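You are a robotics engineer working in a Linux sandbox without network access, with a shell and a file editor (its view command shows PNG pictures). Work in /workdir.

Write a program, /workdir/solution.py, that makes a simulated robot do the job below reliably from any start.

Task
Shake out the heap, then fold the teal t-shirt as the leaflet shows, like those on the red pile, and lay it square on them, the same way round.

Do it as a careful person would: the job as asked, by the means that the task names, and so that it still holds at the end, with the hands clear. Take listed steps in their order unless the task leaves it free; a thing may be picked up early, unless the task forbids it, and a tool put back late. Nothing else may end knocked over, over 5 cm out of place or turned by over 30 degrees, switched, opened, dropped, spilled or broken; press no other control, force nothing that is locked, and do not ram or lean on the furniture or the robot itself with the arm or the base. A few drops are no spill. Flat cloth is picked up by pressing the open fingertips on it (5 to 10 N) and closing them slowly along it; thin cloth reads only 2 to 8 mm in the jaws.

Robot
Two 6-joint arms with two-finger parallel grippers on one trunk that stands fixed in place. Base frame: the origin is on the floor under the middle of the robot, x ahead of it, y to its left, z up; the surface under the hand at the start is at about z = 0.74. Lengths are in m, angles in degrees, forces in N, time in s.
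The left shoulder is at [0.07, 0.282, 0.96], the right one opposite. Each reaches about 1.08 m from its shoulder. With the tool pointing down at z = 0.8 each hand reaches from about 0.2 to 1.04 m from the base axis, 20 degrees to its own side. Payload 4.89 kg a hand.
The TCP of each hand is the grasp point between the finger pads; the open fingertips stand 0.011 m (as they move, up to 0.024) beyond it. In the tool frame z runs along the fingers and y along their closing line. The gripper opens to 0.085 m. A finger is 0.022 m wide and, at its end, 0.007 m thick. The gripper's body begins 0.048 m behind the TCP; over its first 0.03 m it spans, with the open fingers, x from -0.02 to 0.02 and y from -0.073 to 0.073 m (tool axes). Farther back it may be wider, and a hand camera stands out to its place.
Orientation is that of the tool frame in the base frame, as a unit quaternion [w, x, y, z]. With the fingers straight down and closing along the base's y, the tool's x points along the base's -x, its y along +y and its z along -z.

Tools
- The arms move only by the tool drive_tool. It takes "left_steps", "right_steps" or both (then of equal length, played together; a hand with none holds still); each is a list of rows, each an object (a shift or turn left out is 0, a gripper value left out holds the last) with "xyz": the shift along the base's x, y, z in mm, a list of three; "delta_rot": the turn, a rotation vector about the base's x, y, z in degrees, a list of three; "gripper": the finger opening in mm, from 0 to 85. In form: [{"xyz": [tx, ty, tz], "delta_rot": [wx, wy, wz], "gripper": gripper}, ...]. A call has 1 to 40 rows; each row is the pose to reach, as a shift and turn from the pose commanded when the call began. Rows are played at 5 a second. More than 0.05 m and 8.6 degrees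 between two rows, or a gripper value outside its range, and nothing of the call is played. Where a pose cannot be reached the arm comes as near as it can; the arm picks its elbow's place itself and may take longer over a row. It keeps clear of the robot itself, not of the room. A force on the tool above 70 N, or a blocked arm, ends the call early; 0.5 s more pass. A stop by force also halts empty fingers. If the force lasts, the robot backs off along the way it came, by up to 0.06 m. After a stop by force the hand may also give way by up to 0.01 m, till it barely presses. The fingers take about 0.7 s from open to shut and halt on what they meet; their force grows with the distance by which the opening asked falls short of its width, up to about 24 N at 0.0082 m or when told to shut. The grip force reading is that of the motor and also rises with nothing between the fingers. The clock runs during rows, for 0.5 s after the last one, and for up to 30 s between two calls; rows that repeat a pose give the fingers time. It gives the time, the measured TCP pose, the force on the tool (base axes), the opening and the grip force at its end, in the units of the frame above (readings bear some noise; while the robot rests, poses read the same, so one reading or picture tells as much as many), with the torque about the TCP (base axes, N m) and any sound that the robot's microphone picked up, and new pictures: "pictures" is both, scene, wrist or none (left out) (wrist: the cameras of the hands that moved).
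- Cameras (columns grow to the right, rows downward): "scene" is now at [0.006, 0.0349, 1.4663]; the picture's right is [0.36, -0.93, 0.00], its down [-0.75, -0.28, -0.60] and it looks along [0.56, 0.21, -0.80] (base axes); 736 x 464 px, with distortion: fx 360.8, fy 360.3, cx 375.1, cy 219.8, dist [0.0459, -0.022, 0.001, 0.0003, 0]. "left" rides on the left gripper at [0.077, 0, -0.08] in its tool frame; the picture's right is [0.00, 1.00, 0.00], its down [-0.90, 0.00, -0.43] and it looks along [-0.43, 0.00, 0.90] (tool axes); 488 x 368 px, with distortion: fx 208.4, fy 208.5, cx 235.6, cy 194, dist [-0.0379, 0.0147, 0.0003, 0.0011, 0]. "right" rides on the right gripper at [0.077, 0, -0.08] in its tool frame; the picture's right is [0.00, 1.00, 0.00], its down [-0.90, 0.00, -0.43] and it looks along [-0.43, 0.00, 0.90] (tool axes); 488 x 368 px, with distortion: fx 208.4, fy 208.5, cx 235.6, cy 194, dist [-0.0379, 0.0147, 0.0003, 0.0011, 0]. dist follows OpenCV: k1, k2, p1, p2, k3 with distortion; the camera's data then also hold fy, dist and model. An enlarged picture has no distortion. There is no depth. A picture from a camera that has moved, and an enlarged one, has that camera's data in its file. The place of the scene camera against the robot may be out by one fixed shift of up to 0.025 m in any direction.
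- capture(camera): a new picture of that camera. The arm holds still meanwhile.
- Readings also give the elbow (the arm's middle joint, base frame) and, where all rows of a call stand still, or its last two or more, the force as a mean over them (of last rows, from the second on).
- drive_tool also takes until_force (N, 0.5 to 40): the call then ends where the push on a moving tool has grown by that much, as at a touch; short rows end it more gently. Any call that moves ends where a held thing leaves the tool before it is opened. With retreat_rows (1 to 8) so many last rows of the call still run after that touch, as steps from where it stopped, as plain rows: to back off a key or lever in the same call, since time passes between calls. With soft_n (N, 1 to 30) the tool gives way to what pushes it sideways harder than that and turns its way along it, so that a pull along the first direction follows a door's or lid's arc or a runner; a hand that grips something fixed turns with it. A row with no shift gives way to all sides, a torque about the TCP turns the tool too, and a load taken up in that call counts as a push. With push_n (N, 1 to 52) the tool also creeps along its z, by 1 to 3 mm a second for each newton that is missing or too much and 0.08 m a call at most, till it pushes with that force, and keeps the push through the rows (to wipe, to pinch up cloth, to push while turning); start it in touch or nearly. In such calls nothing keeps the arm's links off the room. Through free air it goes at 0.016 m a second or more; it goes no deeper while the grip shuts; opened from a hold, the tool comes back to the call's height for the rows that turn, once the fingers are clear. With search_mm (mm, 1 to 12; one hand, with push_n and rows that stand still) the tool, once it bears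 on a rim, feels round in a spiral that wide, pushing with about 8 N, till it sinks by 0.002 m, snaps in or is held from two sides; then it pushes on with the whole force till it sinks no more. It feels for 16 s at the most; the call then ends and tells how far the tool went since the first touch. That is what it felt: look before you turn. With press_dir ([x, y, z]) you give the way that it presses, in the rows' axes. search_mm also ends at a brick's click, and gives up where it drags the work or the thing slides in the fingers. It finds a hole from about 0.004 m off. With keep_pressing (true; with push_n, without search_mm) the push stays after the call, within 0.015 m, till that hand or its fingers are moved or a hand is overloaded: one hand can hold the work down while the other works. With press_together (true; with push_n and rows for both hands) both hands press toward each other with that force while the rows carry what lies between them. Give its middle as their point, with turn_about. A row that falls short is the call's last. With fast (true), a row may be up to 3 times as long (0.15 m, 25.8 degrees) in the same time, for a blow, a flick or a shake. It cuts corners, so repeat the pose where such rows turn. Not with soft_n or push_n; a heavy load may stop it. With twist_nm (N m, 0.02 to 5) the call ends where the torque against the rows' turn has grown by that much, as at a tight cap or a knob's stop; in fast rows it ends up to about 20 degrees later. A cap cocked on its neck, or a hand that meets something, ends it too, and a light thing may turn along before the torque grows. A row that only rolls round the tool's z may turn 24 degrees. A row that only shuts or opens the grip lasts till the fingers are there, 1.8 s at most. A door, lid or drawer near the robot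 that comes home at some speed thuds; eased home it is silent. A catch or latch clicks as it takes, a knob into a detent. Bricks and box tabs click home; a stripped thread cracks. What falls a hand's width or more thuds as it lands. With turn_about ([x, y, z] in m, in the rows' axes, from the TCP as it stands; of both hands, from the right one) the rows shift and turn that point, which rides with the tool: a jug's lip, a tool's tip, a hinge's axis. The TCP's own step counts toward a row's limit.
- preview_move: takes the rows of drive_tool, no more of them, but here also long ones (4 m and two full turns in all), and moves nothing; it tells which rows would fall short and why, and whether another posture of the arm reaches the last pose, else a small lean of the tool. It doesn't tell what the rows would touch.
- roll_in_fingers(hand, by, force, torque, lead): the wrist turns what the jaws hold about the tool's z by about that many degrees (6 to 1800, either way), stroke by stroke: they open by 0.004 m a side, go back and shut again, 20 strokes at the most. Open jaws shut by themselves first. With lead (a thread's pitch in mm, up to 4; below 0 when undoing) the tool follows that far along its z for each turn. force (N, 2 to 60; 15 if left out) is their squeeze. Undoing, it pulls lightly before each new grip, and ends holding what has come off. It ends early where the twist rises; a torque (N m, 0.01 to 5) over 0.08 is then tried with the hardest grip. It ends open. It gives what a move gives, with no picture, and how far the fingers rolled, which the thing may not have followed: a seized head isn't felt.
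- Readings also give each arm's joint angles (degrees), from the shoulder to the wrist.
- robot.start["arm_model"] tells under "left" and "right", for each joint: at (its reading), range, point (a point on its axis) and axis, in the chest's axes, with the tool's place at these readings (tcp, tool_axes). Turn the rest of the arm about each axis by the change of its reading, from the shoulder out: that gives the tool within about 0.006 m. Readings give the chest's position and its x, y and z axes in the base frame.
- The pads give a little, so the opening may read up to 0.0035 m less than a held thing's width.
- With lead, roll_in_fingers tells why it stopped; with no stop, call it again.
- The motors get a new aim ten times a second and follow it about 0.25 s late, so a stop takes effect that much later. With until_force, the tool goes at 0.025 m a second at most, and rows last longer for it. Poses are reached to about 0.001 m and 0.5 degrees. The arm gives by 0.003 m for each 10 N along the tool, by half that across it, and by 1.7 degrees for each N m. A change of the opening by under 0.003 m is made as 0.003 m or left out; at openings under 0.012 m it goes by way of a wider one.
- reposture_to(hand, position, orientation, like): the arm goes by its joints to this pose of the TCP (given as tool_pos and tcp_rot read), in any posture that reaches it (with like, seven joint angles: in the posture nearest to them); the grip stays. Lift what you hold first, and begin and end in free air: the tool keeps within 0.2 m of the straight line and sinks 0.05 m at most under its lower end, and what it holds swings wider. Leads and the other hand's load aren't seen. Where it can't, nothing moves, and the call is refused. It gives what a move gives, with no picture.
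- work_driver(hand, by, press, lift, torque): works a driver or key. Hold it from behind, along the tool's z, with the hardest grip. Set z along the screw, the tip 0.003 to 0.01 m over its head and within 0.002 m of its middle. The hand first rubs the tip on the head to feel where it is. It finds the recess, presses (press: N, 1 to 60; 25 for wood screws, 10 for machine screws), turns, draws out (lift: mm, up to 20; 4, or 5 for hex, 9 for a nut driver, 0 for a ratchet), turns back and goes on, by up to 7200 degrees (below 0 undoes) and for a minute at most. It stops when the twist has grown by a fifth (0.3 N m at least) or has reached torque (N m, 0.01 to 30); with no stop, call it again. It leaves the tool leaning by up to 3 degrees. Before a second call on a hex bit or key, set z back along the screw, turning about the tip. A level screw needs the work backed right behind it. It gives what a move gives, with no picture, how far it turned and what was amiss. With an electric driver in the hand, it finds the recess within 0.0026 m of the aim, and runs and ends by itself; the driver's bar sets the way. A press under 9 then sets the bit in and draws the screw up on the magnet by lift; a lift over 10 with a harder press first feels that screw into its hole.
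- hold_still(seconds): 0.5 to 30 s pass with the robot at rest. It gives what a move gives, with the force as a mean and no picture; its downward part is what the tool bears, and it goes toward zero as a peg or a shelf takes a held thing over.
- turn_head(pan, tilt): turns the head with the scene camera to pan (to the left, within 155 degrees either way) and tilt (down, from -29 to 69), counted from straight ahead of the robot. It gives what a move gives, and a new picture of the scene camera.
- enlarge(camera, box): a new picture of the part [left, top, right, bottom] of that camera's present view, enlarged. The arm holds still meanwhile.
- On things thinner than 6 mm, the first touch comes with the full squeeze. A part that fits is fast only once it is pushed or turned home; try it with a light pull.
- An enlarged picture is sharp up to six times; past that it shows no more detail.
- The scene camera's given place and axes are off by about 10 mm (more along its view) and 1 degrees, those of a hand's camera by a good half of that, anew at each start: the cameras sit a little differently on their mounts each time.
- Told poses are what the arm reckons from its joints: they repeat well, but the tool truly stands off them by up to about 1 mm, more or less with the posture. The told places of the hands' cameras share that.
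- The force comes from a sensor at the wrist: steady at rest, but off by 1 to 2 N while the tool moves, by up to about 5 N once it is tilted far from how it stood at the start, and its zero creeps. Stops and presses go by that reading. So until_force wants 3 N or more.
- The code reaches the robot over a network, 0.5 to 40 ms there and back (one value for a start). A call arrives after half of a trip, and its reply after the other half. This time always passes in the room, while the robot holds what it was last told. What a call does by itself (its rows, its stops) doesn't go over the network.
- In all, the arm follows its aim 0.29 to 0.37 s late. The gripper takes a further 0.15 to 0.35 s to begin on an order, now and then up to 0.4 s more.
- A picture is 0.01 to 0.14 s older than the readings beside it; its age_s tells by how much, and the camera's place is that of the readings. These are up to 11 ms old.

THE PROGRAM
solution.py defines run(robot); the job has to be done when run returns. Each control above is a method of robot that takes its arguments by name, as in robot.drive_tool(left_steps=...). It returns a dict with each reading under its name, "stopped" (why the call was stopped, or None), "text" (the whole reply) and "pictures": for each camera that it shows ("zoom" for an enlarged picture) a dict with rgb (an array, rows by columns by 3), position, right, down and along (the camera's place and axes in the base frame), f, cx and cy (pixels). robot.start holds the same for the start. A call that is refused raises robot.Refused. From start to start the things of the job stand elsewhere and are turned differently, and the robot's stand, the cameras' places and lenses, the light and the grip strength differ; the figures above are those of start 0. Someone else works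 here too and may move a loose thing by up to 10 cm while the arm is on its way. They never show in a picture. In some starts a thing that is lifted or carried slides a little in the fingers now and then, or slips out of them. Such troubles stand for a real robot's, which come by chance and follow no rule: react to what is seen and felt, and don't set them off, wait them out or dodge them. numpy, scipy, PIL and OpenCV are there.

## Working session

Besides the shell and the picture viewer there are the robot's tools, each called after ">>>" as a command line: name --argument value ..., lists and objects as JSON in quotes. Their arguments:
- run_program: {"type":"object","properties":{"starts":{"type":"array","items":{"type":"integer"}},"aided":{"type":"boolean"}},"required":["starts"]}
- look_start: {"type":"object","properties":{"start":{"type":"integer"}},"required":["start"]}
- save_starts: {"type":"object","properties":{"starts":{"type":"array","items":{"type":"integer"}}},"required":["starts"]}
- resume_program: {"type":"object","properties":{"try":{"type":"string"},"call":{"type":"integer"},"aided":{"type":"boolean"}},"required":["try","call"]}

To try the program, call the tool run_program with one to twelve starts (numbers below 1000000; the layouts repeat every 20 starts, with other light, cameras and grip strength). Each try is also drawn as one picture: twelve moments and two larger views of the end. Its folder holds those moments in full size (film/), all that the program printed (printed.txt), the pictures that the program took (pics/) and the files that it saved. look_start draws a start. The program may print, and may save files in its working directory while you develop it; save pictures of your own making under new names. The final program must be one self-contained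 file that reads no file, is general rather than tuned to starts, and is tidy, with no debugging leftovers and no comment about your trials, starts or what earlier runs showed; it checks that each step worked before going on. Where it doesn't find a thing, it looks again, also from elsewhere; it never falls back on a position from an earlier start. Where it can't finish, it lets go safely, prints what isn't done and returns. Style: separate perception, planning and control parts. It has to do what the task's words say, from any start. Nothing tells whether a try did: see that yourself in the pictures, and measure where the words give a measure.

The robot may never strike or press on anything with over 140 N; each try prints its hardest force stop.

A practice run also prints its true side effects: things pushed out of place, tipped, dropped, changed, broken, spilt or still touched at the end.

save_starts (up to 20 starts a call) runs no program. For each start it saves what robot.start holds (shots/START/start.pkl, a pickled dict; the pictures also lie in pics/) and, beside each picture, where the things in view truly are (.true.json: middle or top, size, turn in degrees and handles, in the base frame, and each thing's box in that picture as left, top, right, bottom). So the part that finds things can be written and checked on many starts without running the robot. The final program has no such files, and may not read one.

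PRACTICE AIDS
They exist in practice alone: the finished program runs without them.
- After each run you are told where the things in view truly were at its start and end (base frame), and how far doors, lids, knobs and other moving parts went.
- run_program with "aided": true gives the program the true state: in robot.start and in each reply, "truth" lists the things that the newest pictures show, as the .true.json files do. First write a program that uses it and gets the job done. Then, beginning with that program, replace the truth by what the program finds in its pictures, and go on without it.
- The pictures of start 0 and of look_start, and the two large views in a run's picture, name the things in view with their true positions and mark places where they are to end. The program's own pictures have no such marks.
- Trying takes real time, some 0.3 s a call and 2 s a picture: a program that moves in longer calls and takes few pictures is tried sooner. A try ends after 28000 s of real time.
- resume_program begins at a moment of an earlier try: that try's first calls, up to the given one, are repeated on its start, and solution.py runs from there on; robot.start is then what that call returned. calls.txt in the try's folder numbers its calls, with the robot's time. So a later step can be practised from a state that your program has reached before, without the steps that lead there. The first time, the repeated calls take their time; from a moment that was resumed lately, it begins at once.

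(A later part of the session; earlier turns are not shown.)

```bash
cd /workdir; cat src/d_plan.py
```

```text
# ---------------------------------------------------------------- planning: what the arms can do

SIDE = {"left": 1, "right": -1}
ARM_BASE = {hand: np.array([0.06, 0.42 * side]) for hand, side in SIDE.items()}
SHOULDER_Z = 0.96
HAND_CAMERA = np.array([0.077, 0.0, -0.08])  # in the tool frame
LEAST_STRETCH, FULL_STRETCH = 0.156, 0.806
ARM_CLEARANCE = 0.072  # from the middle of the wrist's links to an obstacle
HOVER = 0.08
REST = {hand: Pose(np.array([0.55, 0.29 * side, 1.2]), attitude()) for hand, side in SIDE.items()}
ASIDE = {hand: Pose(np.array([0.35, 0.7 * side, 1.2]), attitude()) for hand, side in SIDE.items()}
SHOW_FINGERS = [((0.62, 0.36, 0.91), (0.38, -0.30, 0.91)), ((0.38, 0.34, 0.91), (0.36, -0.08, 0.91)),
                ((0.56, 0.34, 1.12), (0.60, 0.05, 0.91))]


def other(hand):
    return HANDS[1 - HANDS.index(hand)]


def over(xy, height):
    return at_height(xy, TABLE_Z + height)


def together(steps):
    """Turns a list of {hand: pose} into one way for each hand."""
    return {hand: [step[hand] for step in steps] for hand in steps[0]}


def wrist_links(hand, pose):
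    """The middles of an arm's last links, from the fourth joint on, and the heading of its plane."""
    along = pose.rot.apply([0, 0, 1])
    wrist = pose.tcp - 0.242 * along
    reach = wrist[:2] - ARM_BASE[hand]
    out = heading(azimuth(reach) + SIDE[hand] * math.degrees(math.asin(min(1.0, 0.134 / np.hypot(*reach)))))
    fourth = wrist - 0.1 * unit(np.cross(along, at_height(left_of(out), 0)))
    aside = SIDE[hand] * at_height(left_of(out), 0)
    return np.array([fourth, fourth + 0.09 * aside, fourth + 0.15 * aside, wrist, pose.tcp - 0.12 * along]), out


def stretch(hand, pose):
    """How far an arm has to stretch between its second and fourth joints for a pose."""
    links, out = wrist_links(hand, pose)
    return math.hypot((links[0, :2] - ARM_BASE[hand]) @ out, links[0, 2] - SHOULDER_Z)


def clearance(hand, pose, obstacle):
    return spatial.distance.cdist(wrist_links(hand, pose)[0], obstacle).min(initial=math.inf)


def shoulder_gap(poses):
    """How far the nearer of the hand cameras is from the right arm's shoulder."""
    aside = left_of(wrist_links("right", poses["right"])[1])
    shoulder = [at_height(ARM_BASE["right"] + offset * aside, SHOULDER_Z) for offset in (0, 0.075, 0.15)]
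    cameras = [pose.tcp + pose.rot.apply(HAND_CAMERA) for pose in poses.values()]
    return spatial.distance.cdist(cameras, shoulder).min()


def within_reach(hand, pose, obstacle):
    """The same fingertips, with the wrist leant as little as the arm's reach and the room for it take."""
    directions = (azimuth(ARM_BASE[hand] - pose.tip[:2]), 180, 135, 90)
    for lean, toward in itertools.product(range(0, 61, 2), directions):
        leant = replace(pose, rot=attitude(0, lean, toward) * attitude().inv() * pose.rot)
        if stretch(hand, leant) < FULL_STRETCH and clearance(hand, leant, obstacle) > ARM_CLEARANCE:
            return leant
    raise Spoiled("a place was out of reach")


def way_to_rest(hand, pose, rest):
    """Up and away, unwinding the wrist the way it was wound."""
    yaw = wrap(azimuth(pose.rot.apply([-1, 0, 0])), azimuth(pose.tip[:2] - ARM_BASE[hand]))
    between = at_height(0.7 * pose.tip + 0.3 * rest.tip, max(1.03, pose.tip[2]))
    return [Pose(between, attitude(yaw / 2)), rest]


def showing_pose(hand, spot, eye):
    """Shut fingers at a spot, turned so that the head camera sees their tips from the side."""
    ray = spot - eye
    steep = math.degrees(math.atan2(np.hypot(*ray[:2]), -ray[2]))
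    return Pose(spot, attitude(azimuth(ray) - 90 * SIDE[hand], max(0.0, 60 - steep), azimuth(ray)), 0)


def viewing_pose(spot, yaw):
    """The hand camera right above a spot and looking down on it."""
    rot = attitude(yaw, 14, yaw)
    return Pose(at_height(spot, 1.13) - rot.apply(HAND_CAMERA - TIP * UP), rot, 85)


@dataclass
class Grasp:
    """A pinch at the cloth's edge: a point of the edge, the way out of the cloth, and the jaws."""
    edge: np.ndarray
    outward: np.ndarray
    about: float = 0.0  # of the two yaws that shut the jaws along `outward`, the one nearer to this
    width: float = 0.030
    rim: float = 0.006  # cloth left under the outer fingertip

    @property
    def yaw(self):
        return wrap(azimuth(self.outward) - 90, self.about, 180)

    @property
    def spot(self):
        return self.edge - self.outward * (self.rim + self.width / 2)

    @property
    def held(self):
        """The point of the cloth that comes under the inner fingertip."""
        return self.edge - self.outward * (self.rim + self.width)

    def pose(self, height):
        return Pose(over(self.spot, height), attitude(self.yaw), self.width * 1000)

    def is_free(self, hand, scene, tried):
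        """Whether the hand can get at the spot, and has not just failed there."""
        return (LEAST_STRETCH < stretch(hand, self.pose(0)) < FULL_STRETCH and scene.table.margin(self.edge) > 0
                and clearance(hand, self.pose(0), scene.obstacles) > ARM_CLEARANCE - 0.015
                and outside(scene.leaflet, self.spot) > 0.07 and outside(scene.pile, self.spot) > 0.025
                and all(np.linalg.norm(self.spot - spot) > 0.02 for spot in tried))


# ---------------------------------------------------------------- planning: shaking out

SHIRT_LENGTH = HALF_PATTERN["neck"][0]
SHIRT_DIAGONAL = 0.53
HEM_HOLD = 0.14
HEM_DEPTH = SHIRT_LENGTH - 0.02  # how deep the shirt hangs from its hem
DRAG = 0.04


def corner_grasp(hand, outline, merit, scene, tried, yaw=0):
    """A pinch at the point of an outline with the most merit that the hand can get at, or None."""
    for tip in outline[np.argsort(-merit)[:len(outline) // 2]]:
        nearby = outline[np.linalg.norm(outline - tip, axis=1) < 0.04].mean(0)
        if np.linalg.norm(tip - nearby) < 0.002 or outside(outline, nearby) > 0:
            continue
        grasp = Grasp(tip, unit(tip - nearby), azimuth(tip - ARM_BASE[hand]) / 2 - SIDE[hand] * yaw, 0.036, 0.010)
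        if grasp.is_free(hand, scene, tried):
            return grasp
    return None


def far_end(hand, outline, point, scene, tried):
    return corner_grasp(hand, outline, np.linalg.norm(outline - point[:2], axis=1), scene, tried)


def two_corners(outline, scene, tried):
    """Pinches at the corner that stands out farthest from the robot and at the end opposite it, or None."""
    aside = outline[:, 1] - middle_of(outline)[1]
    merit = outline[:, 0] + 0.5 * np.abs(aside)
    hand = "left" if aside[np.argmax(merit)] > 0 else "right"
    first = corner_grasp(hand, outline, merit, scene, tried)
    second = first and far_end(other(hand), outline, first.edge, scene, tried)
    if not second or (first.spot - second.spot)[1] * SIDE[hand] < 0.15:
        return None
    return {hand: first, other(hand): second}


def hem_corners(outline, corner, scene, tried):
    """Pinches at a corner of the hem and at where the hem must end, or None."""
    ends = sorted(corner.world([[0, 0], [2 * HALF_PATTERN["hem"][1] + 0.02, 0]]), key=lambda xy: -xy[1])
    grasps = {hand: corner_grasp(hand, outline, -np.linalg.norm(outline - end, axis=1), scene, tried, 60)
              for hand, end in zip(HANDS, ends)}
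    if all(grasps.values()):
        gap = grasps["left"].spot - grasps["right"].spot
        if gap[1] > 0.05 and 0.2 < np.linalg.norm(gap) < 0.34:
            return grasps
    return None


def hem_grasps(hem, apart):
    """Two pinches on a hem, `apart` to either side of its middle, with the hand cameras outward."""
    across = left_of(heading(wrap(hem.angle, 0, 180)))
    return {hand: Grasp(hem.origin + side * apart * across, -heading(hem.angle), -90 * side)
            for hand, side in SIDE.items()}


def spread_line(scene):
    """The y at which the spread shirt lies clear of the pile and the leaflet."""
    return min(max(scene.left_of_things(0.285, 0.25), 0.05), scene.table.left - 0.28)


def near_end(scene):
    """The x at which the spread shirt begins."""
    return max(scene.table.near + 0.035, 0.29)


def hem_line(scene, onward):
    """The x at which the hem is let go after a lay away from the robot (onward 1) or toward it (-1)."""
    if onward > 0:
        ridge = scene.leaflet_face[np.argmax(scene.leaflet_face @ [0, 1, 1])]
        nearest = max(scene.table.near, 0.2) + HEM_DEPTH + DRAG
        return max(nearest, min(near_end(scene) + HEM_DEPTH, ridge[0] - 0.07))
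    base_x, base_y = ARM_BASE["left"]
    clear_of_base = base_x + math.sqrt(max(0.0, 0.27 ** 2 - (base_y - spread_line(scene) - HEM_HOLD) ** 2))
    return max(near_end(scene) + 0.02, clear_of_base + 0.045)


def trail_way(scene):
    """Lifts the shirt by one point, then lays it down in a long trail across the table."""
    x = max(scene.table.near + 0.24, 0.45)
    end = min(max(scene.left_of_things(0.04, -1.0), -0.14) + SHIRT_DIAGONAL + 0.03, scene.table.left - 0.07)
    return [Pose(over((x, end - back * SHIRT_DIAGONAL), rise * SHIRT_DIAGONAL + 0.03), attitude())
            for back, rise in ((0.96, 1.05), (0.94, 0.9), (0.47, 0.37), (0.0, 0.0))]


def curtain(x, y, height, span, yaw):
    """Both hands side by side, `span` apart; each is turned outward by `yaw`."""
    return {hand: Pose(over((x, y + side * span / 2), height), attitude(-yaw * side)) for hand, side in SIDE.items()}


def lay_steps(start, end, y, depth, span, yaw):
    """Lets cloth that hangs `depth` deep touch down at x = start and draws it out to x = end."""
    return [curtain(start + share * (end - start), y, rise * depth + 0.022, span, yaw)
            for share, rise in ((0.0, 1.02), (0.14, 0.87), (0.55, 0.38), (0.93, 0.02), (1.0, 0.0))]


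def hem_lay_ways(x, onward, span, scene):
    """Rests the sleeves on the shirt's back first, so that they come on top when it is laid on its front."""
    y, end = spread_line(scene), hem_line(scene, onward)
    back = [curtain(x + onward * ahead, y, rise * HEM_DEPTH + 0.022, span, 90)
            for ahead, rise in ((0.14, 1.02), (-0.14, 0.4), (-0.16, 0.75))]
    return together(back), together(lay_steps(end - onward * (HEM_DEPTH + DRAG), end, y, HEM_DEPTH, span, 90))


def stroke_way(start, end, yaw, heights):
    """Shut fingers pass just over the cloth, which lays down whatever stands up."""
    places = [(start, 0.06), (start, heights[0]), (end, heights[1]), (end + 0.01 * unit(end - start), 0.07)]
    return [Pose(over(xy, height), attitude(yaw), 0) for xy, height in places]


# ---------------------------------------------------------------- planning: folding

FOLD_U = 0.205
HEM_APART = 0.074
FOLD_ARC = [(0.15, 0.30, 0.0), (0.35, 0.62, 0.2), (0.5, 0.75, 0.45), (0.7, 0.60, 0.7), (0.88, 0.30, 0.9), (1.0, 0.0, 1.0)]
FOLDING_Y = 0.10  # both hands reach the left side of a shirt that lies no farther left
CUFF_STROKE = (0.018, 0.014)
HEM_STROKE = (0.022, 0.017)
HEM_STROKE_FROM = 0.085
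HEM_RELEASE = ((0.02, 0.006), (0.045, 0.016), (0.045, 0.06))


def right_side(angle):
    """The side (+1 its left, -1 its right) that a shirt with this heading has on the robot's right."""
    return -1 if abs(wrap(angle)) < 90 else 1


def folding_shift(shirt, scene):
    """How to draw the shirt once its right side is folded in, or None.

    That brings the other side into both hands' reach, and unrolls a sleeve that lies tucked under it.
    """
    x, y = shirt.frame.world([SHIRT_LENGTH / 2, 0])
    goal = max(scene.left_of_things(0.13, 0.15), FOLDING_Y - (0.16 if shirt.tucked else 0.04))
    if y < max(goal + 0.02, goal if shirt.tucked else FOLDING_Y):
        return None
    return np.array([min(0.0, near_end(scene) + SHIRT_LENGTH / 2 - x), goal - y])


@dataclass
class Flap:
    """A pinched part of the shirt and the line that it is folded over."""
    grasp: Grasp
    line: Frame  # heads across the fold line, the way the flap goes
    short: float  # what the bend and the pinch take up
    lean: float
    height: float

    def mirrored(self, xy):
        return self.line.world(self.line.local(xy) * [-1, 1])

    @property
    def outward(self):
        return self.mirrored(self.grasp.edge + self.grasp.outward) - self.mirrored(self.grasp.edge)

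    @property
    def turn(self):
        return wrap(azimuth(self.outward) - azimuth(self.grasp.outward), 0, 180)

    def way(self):
        """Over the fold line in an arc; the jaws turn to the mirror image of their line."""
        radius = -self.line.local(self.grasp.held)[0]
        travel = self.line.turn([2 * radius - self.short, 0])
        return [Pose(over(self.grasp.spot + travel * share, rise * radius + self.height * share),
                     attitude(self.grasp.yaw + self.turn * share, self.lean * tilt, azimuth(self.outward)), 0)
                for share, rise, tilt in FOLD_ARC]

    def stroke(self, heights):
        edge = self.mirrored(self.grasp.edge)
        return stroke_way(edge - 0.07 * self.outward, edge + 0.005 * self.outward, self.grasp.yaw + self.turn, heights)


def cuff_grasp(shirt, side):
    """A pinch where the outline crosses the sleeve's middle line."""
    sleeve = Frame(shirt.frame.world([0.34, 0.15 * side]), shirt.frame.angle + 113 * side)
    out, aside = sleeve.local(shirt.outline).T
    k = np.argmin(np.abs(aside) + (out < -0.05))
    along = unit(np.subtract(*shirt.outline.take([k + 8, k - 8], axis=0, mode="wrap")))
    return Grasp(shirt.outline[k], left_of(along) * np.sign(left_of(along) @ heading(sleeve.angle)))


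def side_flaps(shirt, side):
    """The cuff's and the hem corner's flap by hand; the hand on that side takes the farther one."""
    line = Frame(shirt.frame.world([0, side * FOLD_V]), shirt.frame.angle - 90 * side)
    corner = shirt.corners["hem", side] + shirt.frame.turn([0.016, 0])
    sleeve = Flap(cuff_grasp(shirt, side), line, 0.014, 25, 0.02)
    hem = Flap(Grasp(corner, shirt.frame.turn([0, side])), line, 0.006, 15, 0.02)
    own = "left" if shirt.frame.turn([0, side])[1] > 0 else "right"
    sleeve_hand = own if sleeve.grasp.edge[0] > hem.grasp.edge[0] else other(own)
    return {sleeve_hand: sleeve, other(sleeve_hand): hem}


def hem_flaps(strip):
    hem = Frame((strip.corners["hem", 1] + strip.corners["hem", -1]) / 2, strip.frame.angle)
    line = Frame(strip.frame.world([FOLD_U, 0]), strip.frame.angle)
    return {hand: Flap(grasp, line, 0.004, 8, 0.026) for hand, grasp in hem_grasps(hem, HEM_APART).items()}


def release_way(pose, onward, steps=((0.02, 0.006), (0.045, 0.016), (0.045, 0.06))):
    """Strokes on over the tab that was held, so that it falls flat."""
    return [pose.moved(at_height(reach * onward, rise)) for reach, rise in steps]


# ---------------------------------------------------------------- planning: turning over

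PILE_HEIGHT = 0.042
PACKET_SIZE = (0.222, 0.185)
SCOOP_LEAN, SCOOP_SKEW, SCOOP_OPENING = 54.0, 15.0, 0.042
SCOOP_PATH = [(20, 0, 42), (20, 8, 42), (16, 12, 24), (14, 14, 10), (14, 14, 6)]
SCOOP_U = 0.16  # from the packet's folded end
LAY_HEIGHT, LAY_SKEW = 0.02, 10.0
LAY_END = 0.11
TWIST_LAG, TWIST_BACK = 13.0, 10.0
RELEASE_OPENING = 22
COLLAR_POINTS = np.array([0.047, -0.047])
SMOOTHING = [(0.078, 1.1), (0.025, 0.6)]
SMOOTHING_HEIGHT = 0.017


def turning_angle(y):
    """The packet's heading at which both wrists are farthest from their limits."""
    return 180.5 + 115 * y


def turning_place(scene):
    """Where the packet has room on both sides, with its collar toward the robot."""
    y = max(scene.left_of_things(0.2, 0.16), 0.03)
    return Frame(np.array([max(0.555, scene.table.near + 0.2), y]), turning_angle(y))


def swing_way(start, goal):
    """Open fingers turn the packet beyond the goal, since it lags, and then back, which untwists its top."""
    turn, shift = wrap(goal.angle - start.angle, 90), goal.origin - start.origin
    beyond, back = (np.clip(turn / 30, -1, 1) * angle for angle in (TWIST_LAG, TWIST_BACK))
    shares = np.linspace(0, 1, 2 + int(max(abs(turn + beyond) / 8, np.linalg.norm(shift) / 0.015)))
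    steps = [(share, share * (turn + beyond)) for share in shares] + [(1, turn + beyond - k * back) for k in (0, 0.5, 1, 1)]
    return [Pose(over(start.origin + share * shift, 0.002), attitude(40 - turn / 2 + yaw), 85) for share, yaw in steps]


def is_placed(packet, scene):
    goal = turning_place(scene)
    return abs(wrap(goal.angle - packet.frame.angle)) < 8 and np.linalg.norm(goal.origin - packet.frame.origin) < 0.025


def side_hold(frame, hand, u, v, height, roll, toward):
    """Fingers that point in from a packet's side and are rolled about themselves: 0 before the turn, 180 after."""
    side = SIDE[hand]
    return Pose(over(frame.world([u, side * v]), height),
                attitude(frame.angle - side * (180 - roll), SCOOP_LEAN, frame.angle + side * toward), 0)


@dataclass
class Scoop:
    """A grip on a packet's side by its faces: the lower finger slides under it along the table."""
    packet: Box
    hand: str

    @property
    def frame(self):
        """Lies on the folded end and heads away from the collar."""
        return Frame(self.packet.frame.world([-self.packet.length / 2, 0]), wrap(self.packet.frame.angle - 180))

    def pose(self, inside, height, opening=SCOOP_OPENING):
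        """The pose with the lower fingertip `inside` the edge and `height` over the table."""
        side, middle = SIDE[self.hand], self.packet.frame
        skew = SCOOP_SKEW + side * wrap(turning_angle(middle.origin[1]) - middle.angle)
        edge = side_hold(self.frame, self.hand, -SCOOP_U, self.packet.width / 2, height, skew, 90 + skew)
        inward = at_height(-heading(self.frame.angle + side * (90 + skew)), 0)
        up = inward * math.cos(math.radians(SCOOP_LEAN)) + UP * math.sin(math.radians(SCOOP_LEAN))
        shorter = edge.rot.apply([0, 0, 0.013 * (opening / 0.085) ** 2.2])
        return edge.moved(inward * inside + up * (opening / 2 + 0.007) + shorter, opening * 1000)

    def approach(self):
        angle, side = self.frame.angle, SIDE[self.hand]
        halfway = attitude(angle - 90 * side, SCOOP_LEAN / 2, angle + 90 * side)
        return [replace(self.pose(-0.03, 0.16), rot=halfway), self.pose(-0.015, 0.06)]

    def rows(self, floor):
        """In along the table, then shut on the way back out, so that the lowest layer is not pushed in."""
        path = np.array([(-10, 0, SCOOP_PATH[0][2]), *SCOOP_PATH]) / 1000
        steps = np.vstack([np.linspace(a, b, 1 + math.ceil(np.abs(b - a).max() / 0.005))[1:] for a, b in zip(path, path[1:])])
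        return [self.pose(inside, floor + height, opening) for inside, height, opening in steps]


@dataclass
class Hold:
    """The packet between both hands: half their distance, and how deep it hangs from them."""
    half: float
    depth: float

    def poses(self, frame, u, height, roll, toward):
        return {hand: side_hold(frame, hand, u, self.half, height, roll, toward) for hand in HANDS}

    def lift(self, frame):
        """Raises the collar end until the packet hangs."""
        d, skew = self.depth + 0.01, SCOOP_SKEW
        steps = [(-0.88 * d, 0.38 * d, skew + 15, 90 + 0.8 * skew), (-0.66 * d, 0.75 * d, skew + 35, 90 + 0.5 * skew),
                 (-0.46 * d, 1.05 * d, 70, 90), (-0.46 * d, d + PILE_HEIGHT + 0.05, 90, 90)]
        return together([self.poses(frame, *step) for step in steps])

    def touching(self, frame, ahead, toward, above=0.0):
        """The folded end hangs down on the pile's."""
        return self.poses(frame, ahead - LAY_END, PILE_HEIGHT + self.depth - 0.005 + above, 185, toward)

    def carry_and_lay(self, pile):
        """The way to over the pile, and the way on which the packet rolls down toward the pile's collar."""
        ahead, toward = max(itertools.product((0.015, 0.03, 0.045, 0.06), (75, 65, 55)),
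                            key=lambda choice: min(0.128, shoulder_gap(self.touching(pile.frame, *choice))))
        beside = Frame(pile.frame.origin + [0.1, 0.18], pile.frame.angle)
        end = self.depth - LAY_END
        steps = [(ahead + 0.027 - LAY_END, PILE_HEIGHT + self.depth - 0.025, 180, toward + 3),
                 (end - 0.022, PILE_HEIGHT + LAY_HEIGHT + 0.025, 180 - LAY_SKEW, 90 - LAY_SKEW),
                 (end, PILE_HEIGHT + LAY_HEIGHT, 180 - LAY_SKEW, 90 - LAY_SKEW)]
        return (together([self.touching(frame, ahead, toward, 0.02) for frame in (beside, pile.frame)]),
                together([self.touching(pile.frame, ahead, toward), *(self.poses(pile.frame, *step) for step in steps)]))


def smoothing_ways(pile, points):
    """Fingertips on the shoulders, then on the chest, draw the front so that the collar's points come to their places."""
    ways = {hand: [] for hand in HANDS}
    for hand, point, goal in zip(HANDS, points, COLLAR_POINTS):
        start, travel = np.clip(SIDE[hand] * point + 0.015, 0.04, 0.07), np.clip(SIDE[hand] * (goal - point), -0.025, 0.025)
        for u, share in SMOOTHING:
            end = start + share * travel
            ways[hand] += [side_hold(pile.frame, hand, u, v, PILE_HEIGHT + SMOOTHING_HEIGHT + rise, 180, 90)
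                           for v, rise in ((start, 0.045), (start, 0), (start, 0), (end, 0), (end, 0), (end, 0.045))]
    return ways
```

```bash
cd /workdir; cat src/e_control.py src/f_job.py
```

```text
# ---------------------------------------------------------------- control: arms and cameras

class Arms:
    """Moves the two hands through poses given in the base frame."""

    def __init__(self, robot):
        self.robot = robot
        self.reading = robot.start
        self.obstacles = np.zeros((0, 3))  # points that the wrists keep clear of

    def pose(self, hand):
        w, x, y, z = self.reading[hand + "_tcp_rot"]
        rot = Rotation.from_quat([x, y, z, w])
        return Pose(np.array(self.reading[hand + "_tool_pos"]) + rot.apply([0, 0, TIP]), rot)

    def holds(self, hand, least=0.0006):
        return least < self.reading[hand + "_opening"] < 0.018

    def check_hold(self, hands, when):
        if not all(self.holds(hand) for hand in hands):
            raise Spoiled(f"the shirt was not in the fingers {when}")

    def _steps(self, tracks):
        steps = {}
        for hand, track in tracks.items():
            now, rows = self.pose(hand), []
            for pose in track:
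                rows.append({"xyz": ((pose.tcp - now.tcp) * 1000).tolist(),
                             "delta_rot": (pose.rot * now.rot.inv()).as_rotvec(degrees=True).tolist()})
                if pose.grip is not None:
                    rows[-1]["gripper"] = float(pose.grip)
            steps[hand + "_steps"] = rows
        return steps

    def play(self, tracks, **options):
        """Plays one pose a row; False if the robot stopped early."""
        for first in range(0, len(next(iter(tracks.values()))), 40):
            part = {hand: track[first:first + 40] for hand, track in tracks.items()}
            try:
                self.reading = self.robot.drive_tool(**self._steps(part), **options)
            except self.robot.Refused as refusal:
                raise Spoiled(f"a move was refused: {refusal}") from refusal
            if self.reading["stopped"]:
                return False
        return True

    def tracks(self, ways, stride, twist):
        """Rows that lead the hands together through their waypoints in even steps."""
        now = {hand: self.pose(hand) for hand in ways}
        tracks = {hand: [] for hand in ways}
        for goals in zip(*ways.values()):
            goals = dict(zip(ways, goals))
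            turns = {hand: (goals[hand].rot * now[hand].rot.inv()).as_rotvec() for hand in ways}
            count = max(1, *(math.ceil(max(np.linalg.norm(goals[hand].tcp - now[hand].tcp) / stride,
                                           math.degrees(np.linalg.norm(turns[hand])) / twist) - 1e-6)
                             for hand in ways))
            for hand, goal in goals.items():
                for share in np.arange(1, count + 1) / count:
                    tracks[hand].append(Pose(now[hand].tip + share * (goal.tip - now[hand].tip),
                                             Rotation.from_rotvec(share * turns[hand]) * now[hand].rot, goal.grip))
            now = goals
        return tracks

    def attempt(self, ways, speed):
        """Goes through waypoints at about `speed` m/s; True if the last ones were reached."""
        ways = {hand: [within_reach(hand, pose, self.obstacles) for pose in (way if isinstance(way, list) else [way])]
                for hand, way in ways.items()}
        fast = speed > 0.225
        tracks = self.tracks(ways, speed / 5, 20.0 if fast else 8.0)
        return self.play(tracks, fast=fast) and all(self.is_at(hand, way[-1]) for hand, way in ways.items())

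    def move(self, ways, speed):
        if not self.attempt(ways, speed):
            raise Spoiled("a hand did not get where it had to go")

    def is_at(self, hand, goal):
        now = self.pose(hand)
        return np.linalg.norm(now.tip - goal.tip) < 0.015 and (now.rot * goal.rot.inv()).magnitude() < 0.15

    def rise(self, hands, height, speed=0.3):
        self.attempt({hand: self.pose(hand).moved(height * UP) for hand in hands}, speed)

    def rest(self, hands=HANDS, poses=REST):
        away = [hand for hand in hands if not self.is_at(hand, poses[hand])]
        ways = {hand: way_to_rest(hand, self.pose(hand), poses[hand]) for hand in away}
        if ways and not self.attempt(ways, 0.65):
            for hand in away:
                self.attempt({hand: poses[hand]}, 0.4)

    def set_grip(self, hands, opening):
        self.play({hand: [replace(self.pose(hand), grip=opening)] for hand in hands})

    def pinch(self, widths, force=7.5):
        """Presses the open fingertips on the cloth and shuts them along it."""
        self.play({hand: [replace(self.pose(hand), grip=grip) for grip in (width, width, 0)]
                   for hand, width in widths.items()}, push_n=force, press_dir=[0, 0, -1])

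    def tauten(self, widest, step, slack):
        """Draws the hands apart until the cloth between them pulls, then eases off; gives their distance."""
        gap = self.pose("left").tip - self.pose("right").tip
        apart = at_height(unit(gap[:2]), 0)
        shifts = np.arange(step, max(2 * step, (widest - np.linalg.norm(gap)) / 2), step)
        self.play({hand: [self.pose(hand).moved(side * shift * apart) for shift in shifts]
                   for hand, side in SIDE.items()}, until_force=3)
        self.play({hand: [self.pose(hand).moved(-side * slack * apart)] for hand, side in SIDE.items()})
        return np.linalg.norm(self.pose("left").tip - self.pose("right").tip)

    def shake(self, hands, swing):
        self.play({hand: [within_reach(hand, self.pose(hand).moved(share * np.array(swing)), self.obstacles)
                          for share in (1, -0.7, 1, -0.7, 0, 0)] for hand in hands}, fast=True)
        self.check_hold(hands, "after shaking")


class Eyes:
    """The head camera, calibrated on the robot's own fingertips, and the hand cameras."""

    def __init__(self, robot):
        self.robot = robot
        self.error = np.zeros(6)
        self.wide = None

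    def aim(self, pan):
        self.wide = self.robot.turn_head(pan=pan, tilt=50)["pictures"]["scene"]

    def whole(self):
        return View(self.robot.capture(camera="scene")["pictures"]["scene"], self.error)

    def around(self, points):
        box = View(self.wide, self.error).box_around(points)
        return View(self.robot.enlarge(camera="scene", box=box)["pictures"]["zoom"], self.error)

    def from_hand(self, hand):
        return View(self.robot.capture(camera=hand)["pictures"][hand])

    def calibrate(self, arms):
        sightings, self.error = [], np.zeros(6)
        for spots in 2 * SHOW_FINGERS:
            if len(sightings) >= 5:
                break
            arms.attempt({hand: showing_pose(hand, np.array(spot), self.wide["position"])
                          for hand, spot in zip(HANDS, spots)}, 0.6)
            arms.set_grip(HANDS, 0)
            for hand in HANDS:
                pose = arms.pose(hand)
                view = self.around(pose.tip + 0.07 * np.vstack([np.eye(3), -np.eye(3)]))
                found = find_fingertip(view, pose)
                if found:
                    sightings.append((view.picture, pose, *found))
        if len(sightings) < 3:
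            raise Trouble("the head camera does not see the fingertips")
        self.error = fit_mount_error(sightings)


# ---------------------------------------------------------------- control: the job

MOST_STEPS = 45
MOST_SMOOTHINGS = 4
HEAD_PANS = (3, 28, -22)
FLAT_MISFIT = 0.018
PACKET_SLACK = 0.003


class Job:
    """Looks at the shirt before each step, and does what its shape then calls for."""

    def __init__(self, robot):
        self.arms, self.eyes = Arms(robot), Eyes(robot)
        self.scene = None
        self.view = None
        self.pile = None      # the pile's rectangle as the hand camera measured it
        self.folds = 0        # folds begun since the shirt lay flat
        self.heading = 0.0    # where its collar points
        self.hem_lays = 0     # lays by the whole hem in a row
        self.failures = 0     # spoiled steps in a row
        self.tried = []       # spots that were pinched since the shirt was last lifted
        self.done = False

    def do(self):
        self.survey()
        for _ in range(MOST_STEPS):
            try:
                self.step()
                self.failures, self.tried = 0, []
            except Spoiled:
                self.failures += 1
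                self.let_go()
            if self.done:
                return
        raise Trouble("too many steps went wrong")

    def step(self):
        outline = self.look(0.02 if self.folds == 3 else 0.003)
        shape = self.recognise(outline)
        if shape is None or self.failures >= 3:
            self.shake_out(outline)
        elif self.folds < 2:
            self.fold_side(shape)
        elif self.folds == 2:
            self.fold_hem(shape)
        elif not is_placed(shape, self.scene):
            self.swing_round(shape)
        elif not self.pile:
            self.measure_pile()
        else:
            self.turn_onto_pile(shape)

    def recognise(self, outline):
        """The shirt's neat shape after the last fold or, if that did not come off, before it; else None."""
        for self.folds in sorted({self.folds, max(self.folds - 1, 0), 0}, reverse=True):
            shape = self.as_packet(outline) if self.folds == 3 else self.as_flat(outline)
            if shape:
                self.heading = shape.frame.angle
                return shape
        return None

    def as_flat(self, outline):
        right = right_side(self.heading)
        shirt = fit_pattern(outline, [right, -right][:self.folds], [self.heading] if self.folds else (0, 180))
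        if self.folds:
            return shirt if shirt.misfit < FLAT_MISFIT + 0.004 else None
        flat = shirt.misfit < FLAT_MISFIT and (right_side(shirt.frame.angle) not in shirt.tucked or self.hem_lays >= 2)
        return shirt if flat and abs(wrap(shirt.frame.angle, 0, 180)) < 20 and print_share(self.view) < 0.005 else None

    def as_packet(self, outline):
        packet = fit_box(outline, self.heading)
        sized = (np.abs(np.subtract((packet.length, packet.width), PACKET_SIZE)) < (0.028, 0.02)).all()
        return packet if sized and packet.beyond(outline) < 0.015 and crease_share(self.view, packet) < 0.03 else None

    # ---- looking

    def survey(self):
        """Finds the table, the leaflet, the pile and the shirt, from other head poses if need be."""
        for pan in HEAD_PANS:
            self.eyes.aim(pan)
            self.eyes.calibrate(self.arms)
            for poses in (REST, ASIDE):
                self.arms.rest(poses=poses)
                view = self.eyes.whole()
                table = find_table(view)
                scene = Scene(table, find_leaflet(view, table), find_pile(view, table))
                if scene.pile is not None and find_shirt(view, scene, TABLE_Z) is not None:
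                    self.scene, self.pile = scene, None
                    return
        raise Trouble("the teal shirt or the red pile is nowhere in sight")

    def look(self, height=0.003, hands=HANDS):
        """The shirt's outline as it lies now, seen with the given hands out of the way."""
        self.arms.rest(hands)
        view = self.eyes.whole()
        if len(hands) == 2:
            self.update_scene(view)
        rough = find_shirt(view, self.scene, TABLE_Z + height)
        if rough is not None:
            self.view = self.eyes.around([over(xy + margin, 0) for xy in rough[::5] for margin in (-0.04, 0.04)])
            outline = find_shirt(self.view, self.scene, TABLE_Z + height)
            return rough if outline is None else outline
        self.let_go()
        self.survey()
        raise Spoiled("the shirt was out of sight")

    def update_scene(self, view):
        table, pile = self.scene.table, find_pile(view, self.scene.table)
        if pile is None or area_of(pile) < 0.03:
            pile = self.scene.pile
        if spatial.distance.directed_hausdorff(pile, self.scene.pile)[0] > 0.008:
            self.pile = None
        self.scene = Scene(table, find_leaflet(view, table), pile)
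        self.arms.obstacles = self.scene.obstacles

    def measure(self, spot, mask, height):
        """Outlines of a colour's patch near a spot, from the right hand's camera turned both ways."""
        outlines = []
        for yaw in (-80, 100):
            pose = viewing_pose(spot, yaw)
            self.arms.move({"right": [replace(pose, rot=attitude(10)), pose] if yaw > 0 else pose}, 0.6)
            self.view = self.eyes.from_hand("right")
            found = [o for o in blobs(self.view, mask(self.view), TABLE_Z + height, 0.015)
                     if np.linalg.norm(o.mean(0) - spot) < 0.16]
            if not found:
                raise Spoiled("the hand camera did not see the top of the pile")
            outlines.append(found[0])
        return outlines

    def measure_pile(self):
        outlines = self.measure(middle_of(self.scene.pile), red_mask, PILE_HEIGHT - 0.01)
        self.pile = Box(mean_frame([fit_box(o, collar_heading(o)).frame for o in outlines]), *PACKET_SIZE)

    # ---- taking and leaving

    def pinch(self, grasps, height):
        """Gives the hands whose pinch came up empty."""
        self.arms.move({hand: grasp.pose(HOVER) for hand, grasp in grasps.items()}, 0.5)
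        self.arms.move({hand: grasp.pose(height) for hand, grasp in grasps.items()}, 0.15)
        self.arms.pinch({hand: grasp.width * 1000 for hand, grasp in grasps.items()})
        return [hand for hand in grasps if not self.arms.holds(hand)]

    def take(self, grasps):
        """Pinches crumpled cloth; where the fingers come up empty, once more, wider and farther in."""
        self.tried += [grasp.spot for grasp in grasps.values()]
        empty = self.pinch(grasps, 0.01)
        if empty:
            self.arms.rise(empty, HOVER)
            self.pinch({hand: replace(grasps[hand], width=0.05, rim=grasps[hand].rim + 0.012) for hand in empty}, 0.015)
        self.arms.check_hold(grasps, "after a pinch")

    def take_by_top(self, hand, spot):
        """Comes down on a heap until it bears, and grips what is under the fingers."""
        self.arms.move({hand: Pose(over(spot, 0.16), attitude(), 50)}, 0.5)
        self.arms.move({hand: Pose(over(spot, 0.07), attitude(), 50)}, 0.2)
        self.arms.play({hand: [Pose(over(spot, height), attitude()) for height in (0.035, 0.0)]}, until_force=3)
        self.arms.set_grip([hand], 0)
        self.arms.check_hold([hand], "after a grip on the heap")

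    def leave(self, hands):
        self.arms.set_grip(hands, 45)
        self.arms.rise(hands, 0.1)

    def let_go(self):
        """Sets down whatever the hands hold on the free part of the table, and clears away."""
        holding = [hand for hand in HANDS if self.arms.holds(hand)]
        tips = np.array([self.arms.pose(hand).tip for hand in holding])
        if holding and self.scene and tips[:, 2].max() > TABLE_Z + 0.05:
            self.arms.rest([hand for hand in HANDS if hand not in holding])
            shift = at_height([self.scene.table.near + 0.25, spread_line(self.scene)] - tips.mean(0)[:2], 0)
            self.arms.attempt({hand: self.arms.pose(hand).moved(shift + max(0, 0.98 - tip[2]) * UP)
                               for hand, tip in zip(holding, tips)}, 0.2)
            self.arms.attempt({hand: replace(self.arms.pose(hand), tip=over(self.arms.pose(hand).tip, 0.08))
                               for hand in holding}, 0.2)
        low = [hand for hand in HANDS if self.arms.pose(hand).tip[2] < 0.95]
        self.arms.set_grip(HANDS, 45)
        if low:
            self.arms.rise(low, 0.1, 0.2)
        self.arms.rest()

    # ---- shaking out

    def shake_out(self, outline):
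        """One round of shaking and laying, by the best hold that the shirt offers."""
        self.folds, hem_lays, self.hem_lays = 0, self.hem_lays, 0
        hem, corner = find_hem(outline), find_hem_corner(self.view, outline)
        spread = area_of(outline) > 0.055
        if hem and abs(wrap(hem.angle, 0, 180)) < 50 and self.are_free(grasps := hem_grasps(hem, HEM_HOLD)):
            self.lay_by_hem(grasps)
            self.hem_lays = hem_lays + 1
        elif spread and corner and (grasps := hem_corners(outline, corner, self.scene, self.tried)):
            self.lay_by_hem(grasps)
        elif spread and (grasps := two_corners(outline, self.scene, self.tried)):
            self.take(grasps)
            self.lay_by_corners()
        else:
            self.find_two_ends(outline)
            self.lay_by_corners()

    def are_free(self, grasps):
        return all(grasp.is_free(hand, self.scene, self.tried) for hand, grasp in grasps.items())

    def trail(self, hand):
        """Lifts what the hand holds, shakes it, and lays it down drawn out."""
        top, *down = trail_way(self.scene)
        start = self.arms.pose(hand).tip
        self.arms.move({hand: [Pose(over(0.7 * start + 0.3 * top.tip, 0.33), attitude()), top]}, 0.35)
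        self.arms.shake([hand], (0, 0, -0.055))
        self.arms.move({hand: down}, 0.3)
        self.arms.check_hold([hand], "at the end of a trail")
        self.tried = []

    def take_far_end(self, hand, outline, point):
        grasp = far_end(hand, outline, point, self.scene, self.tried)
        if not grasp:
            raise Spoiled("no end of the shirt was in reach")
        self.take({hand: grasp})

    def find_two_ends(self, outline):
        """What trails farthest behind a held point is a corner: gets one such into each hand."""
        centre = outline.mean(0)
        hand = "left" if centre[1] > -0.1 else "right"
        self.take_by_top(hand, centre)
        self.trail(hand)
        held = self.arms.pose(hand).tip
        self.leave([hand])
        self.take_far_end("left", self.look(), held)
        self.trail("left")
        self.take_far_end("right", self.look(hands=["right"]), self.arms.pose("left").tip)

    def hang(self, x, depth, widest, yaw):
        """Raises the shirt between both hands, draws it taut and shakes it; gives the hands' distance."""
        span = np.linalg.norm(self.arms.pose("left").tip - self.arms.pose("right").tip) - 0.02
        self.arms.rise(HANDS, 0.08, 0.22)
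        self.arms.move(curtain(x, spread_line(self.scene), depth + 0.07, min(span, widest - 0.05), yaw), 0.3)
        span = self.arms.tauten(widest, 0.005, 0.008)
        self.arms.shake(HANDS, (0.04, 0, 0.04))
        return span

    def lay_by_corners(self):
        depth, end = 0.34, max(self.scene.table.near + 0.07, 0.35)
        span = self.hang(end + 0.6 * depth, depth, SHIRT_DIAGONAL, 0)
        self.arms.move(together(lay_steps(end + depth + DRAG, end, spread_line(self.scene), depth, span, 0)), 0.3)
        self.leave(HANDS)

    def lay_by_hem(self, grasps):
        """Hangs the shirt by its hem, sees which way it faces, and lays it on its front."""
        x, y = near_end(self.scene) + 0.22, spread_line(self.scene)
        self.take(grasps)
        span = self.hang(x, HEM_DEPTH, 2 * HEM_HOLD + 0.02, 90)
        self.view = self.eyes.around([over((x, y + aside), height) for aside in (-0.27, 0.27) for height in (0.04, 0.52)])
        onward = -1 if print_share(self.view) > 0.008 else 1
        for ways in hem_lay_ways(x, onward, span, self.scene):
            self.arms.move(ways, 0.3)
        self.arms.check_hold(HANDS, "when it was laid down")
        self.arms.set_grip(HANDS, 22)
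        self.arms.move({hand: release_way(self.arms.pose(hand), np.array([onward, 0])) for hand in HANDS}, 0.15)

    # ---- folding

    def fold(self, flaps, height, least):
        """Pinches again where the jaws read less than `least`, which means that layers are missing."""
        thin = list(flaps)
        for again in (False, True):
            if again:
                self.arms.set_grip(thin, 30)
            self.pinch({hand: flaps[hand].grasp for hand in thin}, height)
            thin = [hand for hand in thin if not self.arms.holds(hand, least)]
            if not thin:
                break
        self.arms.check_hold(flaps, "after a pinch")
        self.folds += 1
        self.arms.move({hand: flap.way() for hand, flap in flaps.items()}, 0.17)
        self.arms.check_hold(flaps, "at the end of a fold")
        self.arms.set_grip(flaps, 22)
        self.arms.move({hand: release_way(self.arms.pose(hand), heading(flap.line.angle), *([HEM_RELEASE] if self.folds == 3 else []))
                        for hand, flap in flaps.items()}, 0.12)

    def fold_side(self, shirt):
        """Folds in the side on the robot's right first; the other once both hands can reach it."""
        right = right_side(shirt.frame.angle)
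        if self.folds and (shift := folding_shift(shirt, self.scene)) is not None:
            self.draw_right(shirt, right, shift)
            return
        flaps = side_flaps(shirt, -right if self.folds else right)
        self.fold(flaps, 0.005, 0.001)
        hand, sleeve = next(iter(flaps.items()))
        self.arms.move({hand: sleeve.stroke(CUFF_STROKE)}, 0.12)

    def draw_right(self, shirt, side, shift):
        """Presses on the folded right side with both hands and draws the shirt toward it."""
        spots = sorted((shirt.frame.world([u, 0.055 * side]) for u in (0.11, 0.33)), key=lambda xy: xy[0])
        poses = {hand: Pose(over(spot, 0.006), attitude(), 25) for hand, spot in zip(HANDS, spots)}
        self.arms.move({hand: pose.moved(HOVER * UP, 25) for hand, pose in poses.items()}, 0.5)
        self.arms.move(poses, 0.15)
        self.arms.play({hand: [self.arms.pose(hand).moved(at_height(share * shift, 0)) for share in np.linspace(0, 1, 10)]
                        for hand in HANDS}, push_n=4)
        self.arms.rise(HANDS, HOVER)

    def fold_hem(self, strip):
        flaps = hem_flaps(strip)
        self.fold(flaps, 0.007, 0.0029)
        onward = strip.frame.turn([1, 0])
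        edges = {hand: flap.mirrored(flap.grasp.edge) for hand, flap in flaps.items()}
        if HEM_STROKE: self.arms.move({hand: stroke_way(edge - HEM_STROKE_FROM * onward, edge + 0.005 * onward, flaps[hand].grasp.yaw, HEM_STROKE)
                        for hand, edge in edges.items()}, 0.1)

    # ---- turning over

    def swing_round(self, packet):
        """Presses the open fingers on the packet and turns it on the table till both hands can scoop it."""
        goal = turning_place(self.scene)
        way = swing_way(packet.frame, goal)
        self.arms.move({"right": way[0].moved(HOVER * UP, 85)}, 0.5)
        self.arms.move({"right": way[0]}, 0.15)
        self.heading = goal.angle
        self.arms.play({"right": way}, push_n=4)
        self.arms.rise(["right"], HOVER)

    def scoop_up(self, packet):
        scoops = {hand: Scoop(packet, hand) for hand in HANDS}
        self.arms.move({hand: scoop.approach() for hand, scoop in scoops.items()}, 0.5)
        self.arms.move({hand: scoop.pose(-0.015, 0.006) for hand, scoop in scoops.items()}, 0.15)
        self.arms.play({hand: [scoop.pose(-0.015, -0.006)] for hand, scoop in scoops.items()}, until_force=3)
        touch = np.mean([self.arms.pose(hand).tip[2] - scoop.pose(0, 0).tip[2] for hand, scoop in scoops.items()])
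        height = np.clip(touch + 0.0007, -0.001, 0.002)
        self.arms.play({hand: scoop.rows(height) for hand, scoop in scoops.items()})
        self.arms.set_grip(HANDS, 0)
        self.arms.check_hold(HANDS, "after scooping")
        half = self.arms.tauten(packet.width - 0.014, 0.0015, PACKET_SLACK) / 2
        frame = scoops["left"].frame
        return frame, Hold(half, -np.mean([frame.local(self.arms.pose(hand).tip)[0] for hand in HANDS]))

    def turn_onto_pile(self, packet):
        frame, hold = self.scoop_up(packet)
        carry, lay = hold.carry_and_lay(self.pile)
        self.folds = 0
        self.arms.move(hold.lift(frame), 0.2)
        self.arms.move(carry, 0.22)
        self.arms.check_hold(HANDS, "over the pile")
        self.arms.move(lay, 0.13)
        self.slip_out()
        self.inspect(self.smooth())

    def slip_out(self):
        """Draws the loosened fingers out sideways."""
        self.arms.set_grip(HANDS, RELEASE_OPENING)
        outward = {hand: heading(self.pile.frame.angle + side * (90 - LAY_SKEW)) for hand, side in SIDE.items()}
        ways = {hand: [self.arms.pose(hand).moved(at_height(reach * way, rise))
                       for reach, rise in ((0.05, 0.004), (0.06, 0.06))] for hand, way in outward.items()}
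        if not self.arms.attempt(ways, 0.06):
            self.arms.move(ways, 0.06)

    def smooth(self):
        """Spreads the gathered front until the collar lies open in the middle; gives the shirt's last outlines."""
        points = 0.7 * COLLAR_POINTS
        for _ in range(MOST_SMOOTHINGS):
            ways = smoothing_ways(self.pile, points)
            self.arms.move({hand: [way[0].moved(0.04 * UP, 0), way[0]] for hand, way in ways.items()}, 0.4)
            self.arms.move(ways, 0.1)
            self.arms.rest()
            outlines = self.measure(self.pile.frame.origin, teal_mask, PILE_HEIGHT + 0.016)
            self.arms.rest()
            points = np.mean([collar_points(outline, self.pile.frame) for outline in outlines], 0)
            if points[0] - points[1] > 0.083 and abs(points.mean()) < 0.008:
                break
        return outlines

    def inspect(self, outlines):
        """Checks that the shirt lies square on the pile with its print on top."""
        pile = self.pile
        corners = np.mean([fit_box(outline, pile.frame.angle).corners() for outline in outlines], 0)
        off = np.abs(pile.frame.local(corners) - pile.frame.local(pile.corners())).max()
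        bare = sum(map(area_of, blobs(self.view, red_mask(self.view), TABLE_Z + PILE_HEIGHT, 0.0)))
        if off > 0.022 or bare > 0.006:
            raise Spoiled("the shirt did not lie square on the pile")
        if print_share(self.view) < 0.04:
            raise Spoiled("the print did not show")
        self.done = True


def run(robot):
    job = Job(robot)
    try:
        job.do()
    except Trouble as trouble:
        job.let_go()
        print(f"Not done: the shirt is not {'' if job.folds == 3 else 'folded or '}neatly on the pile ({trouble}).")
```

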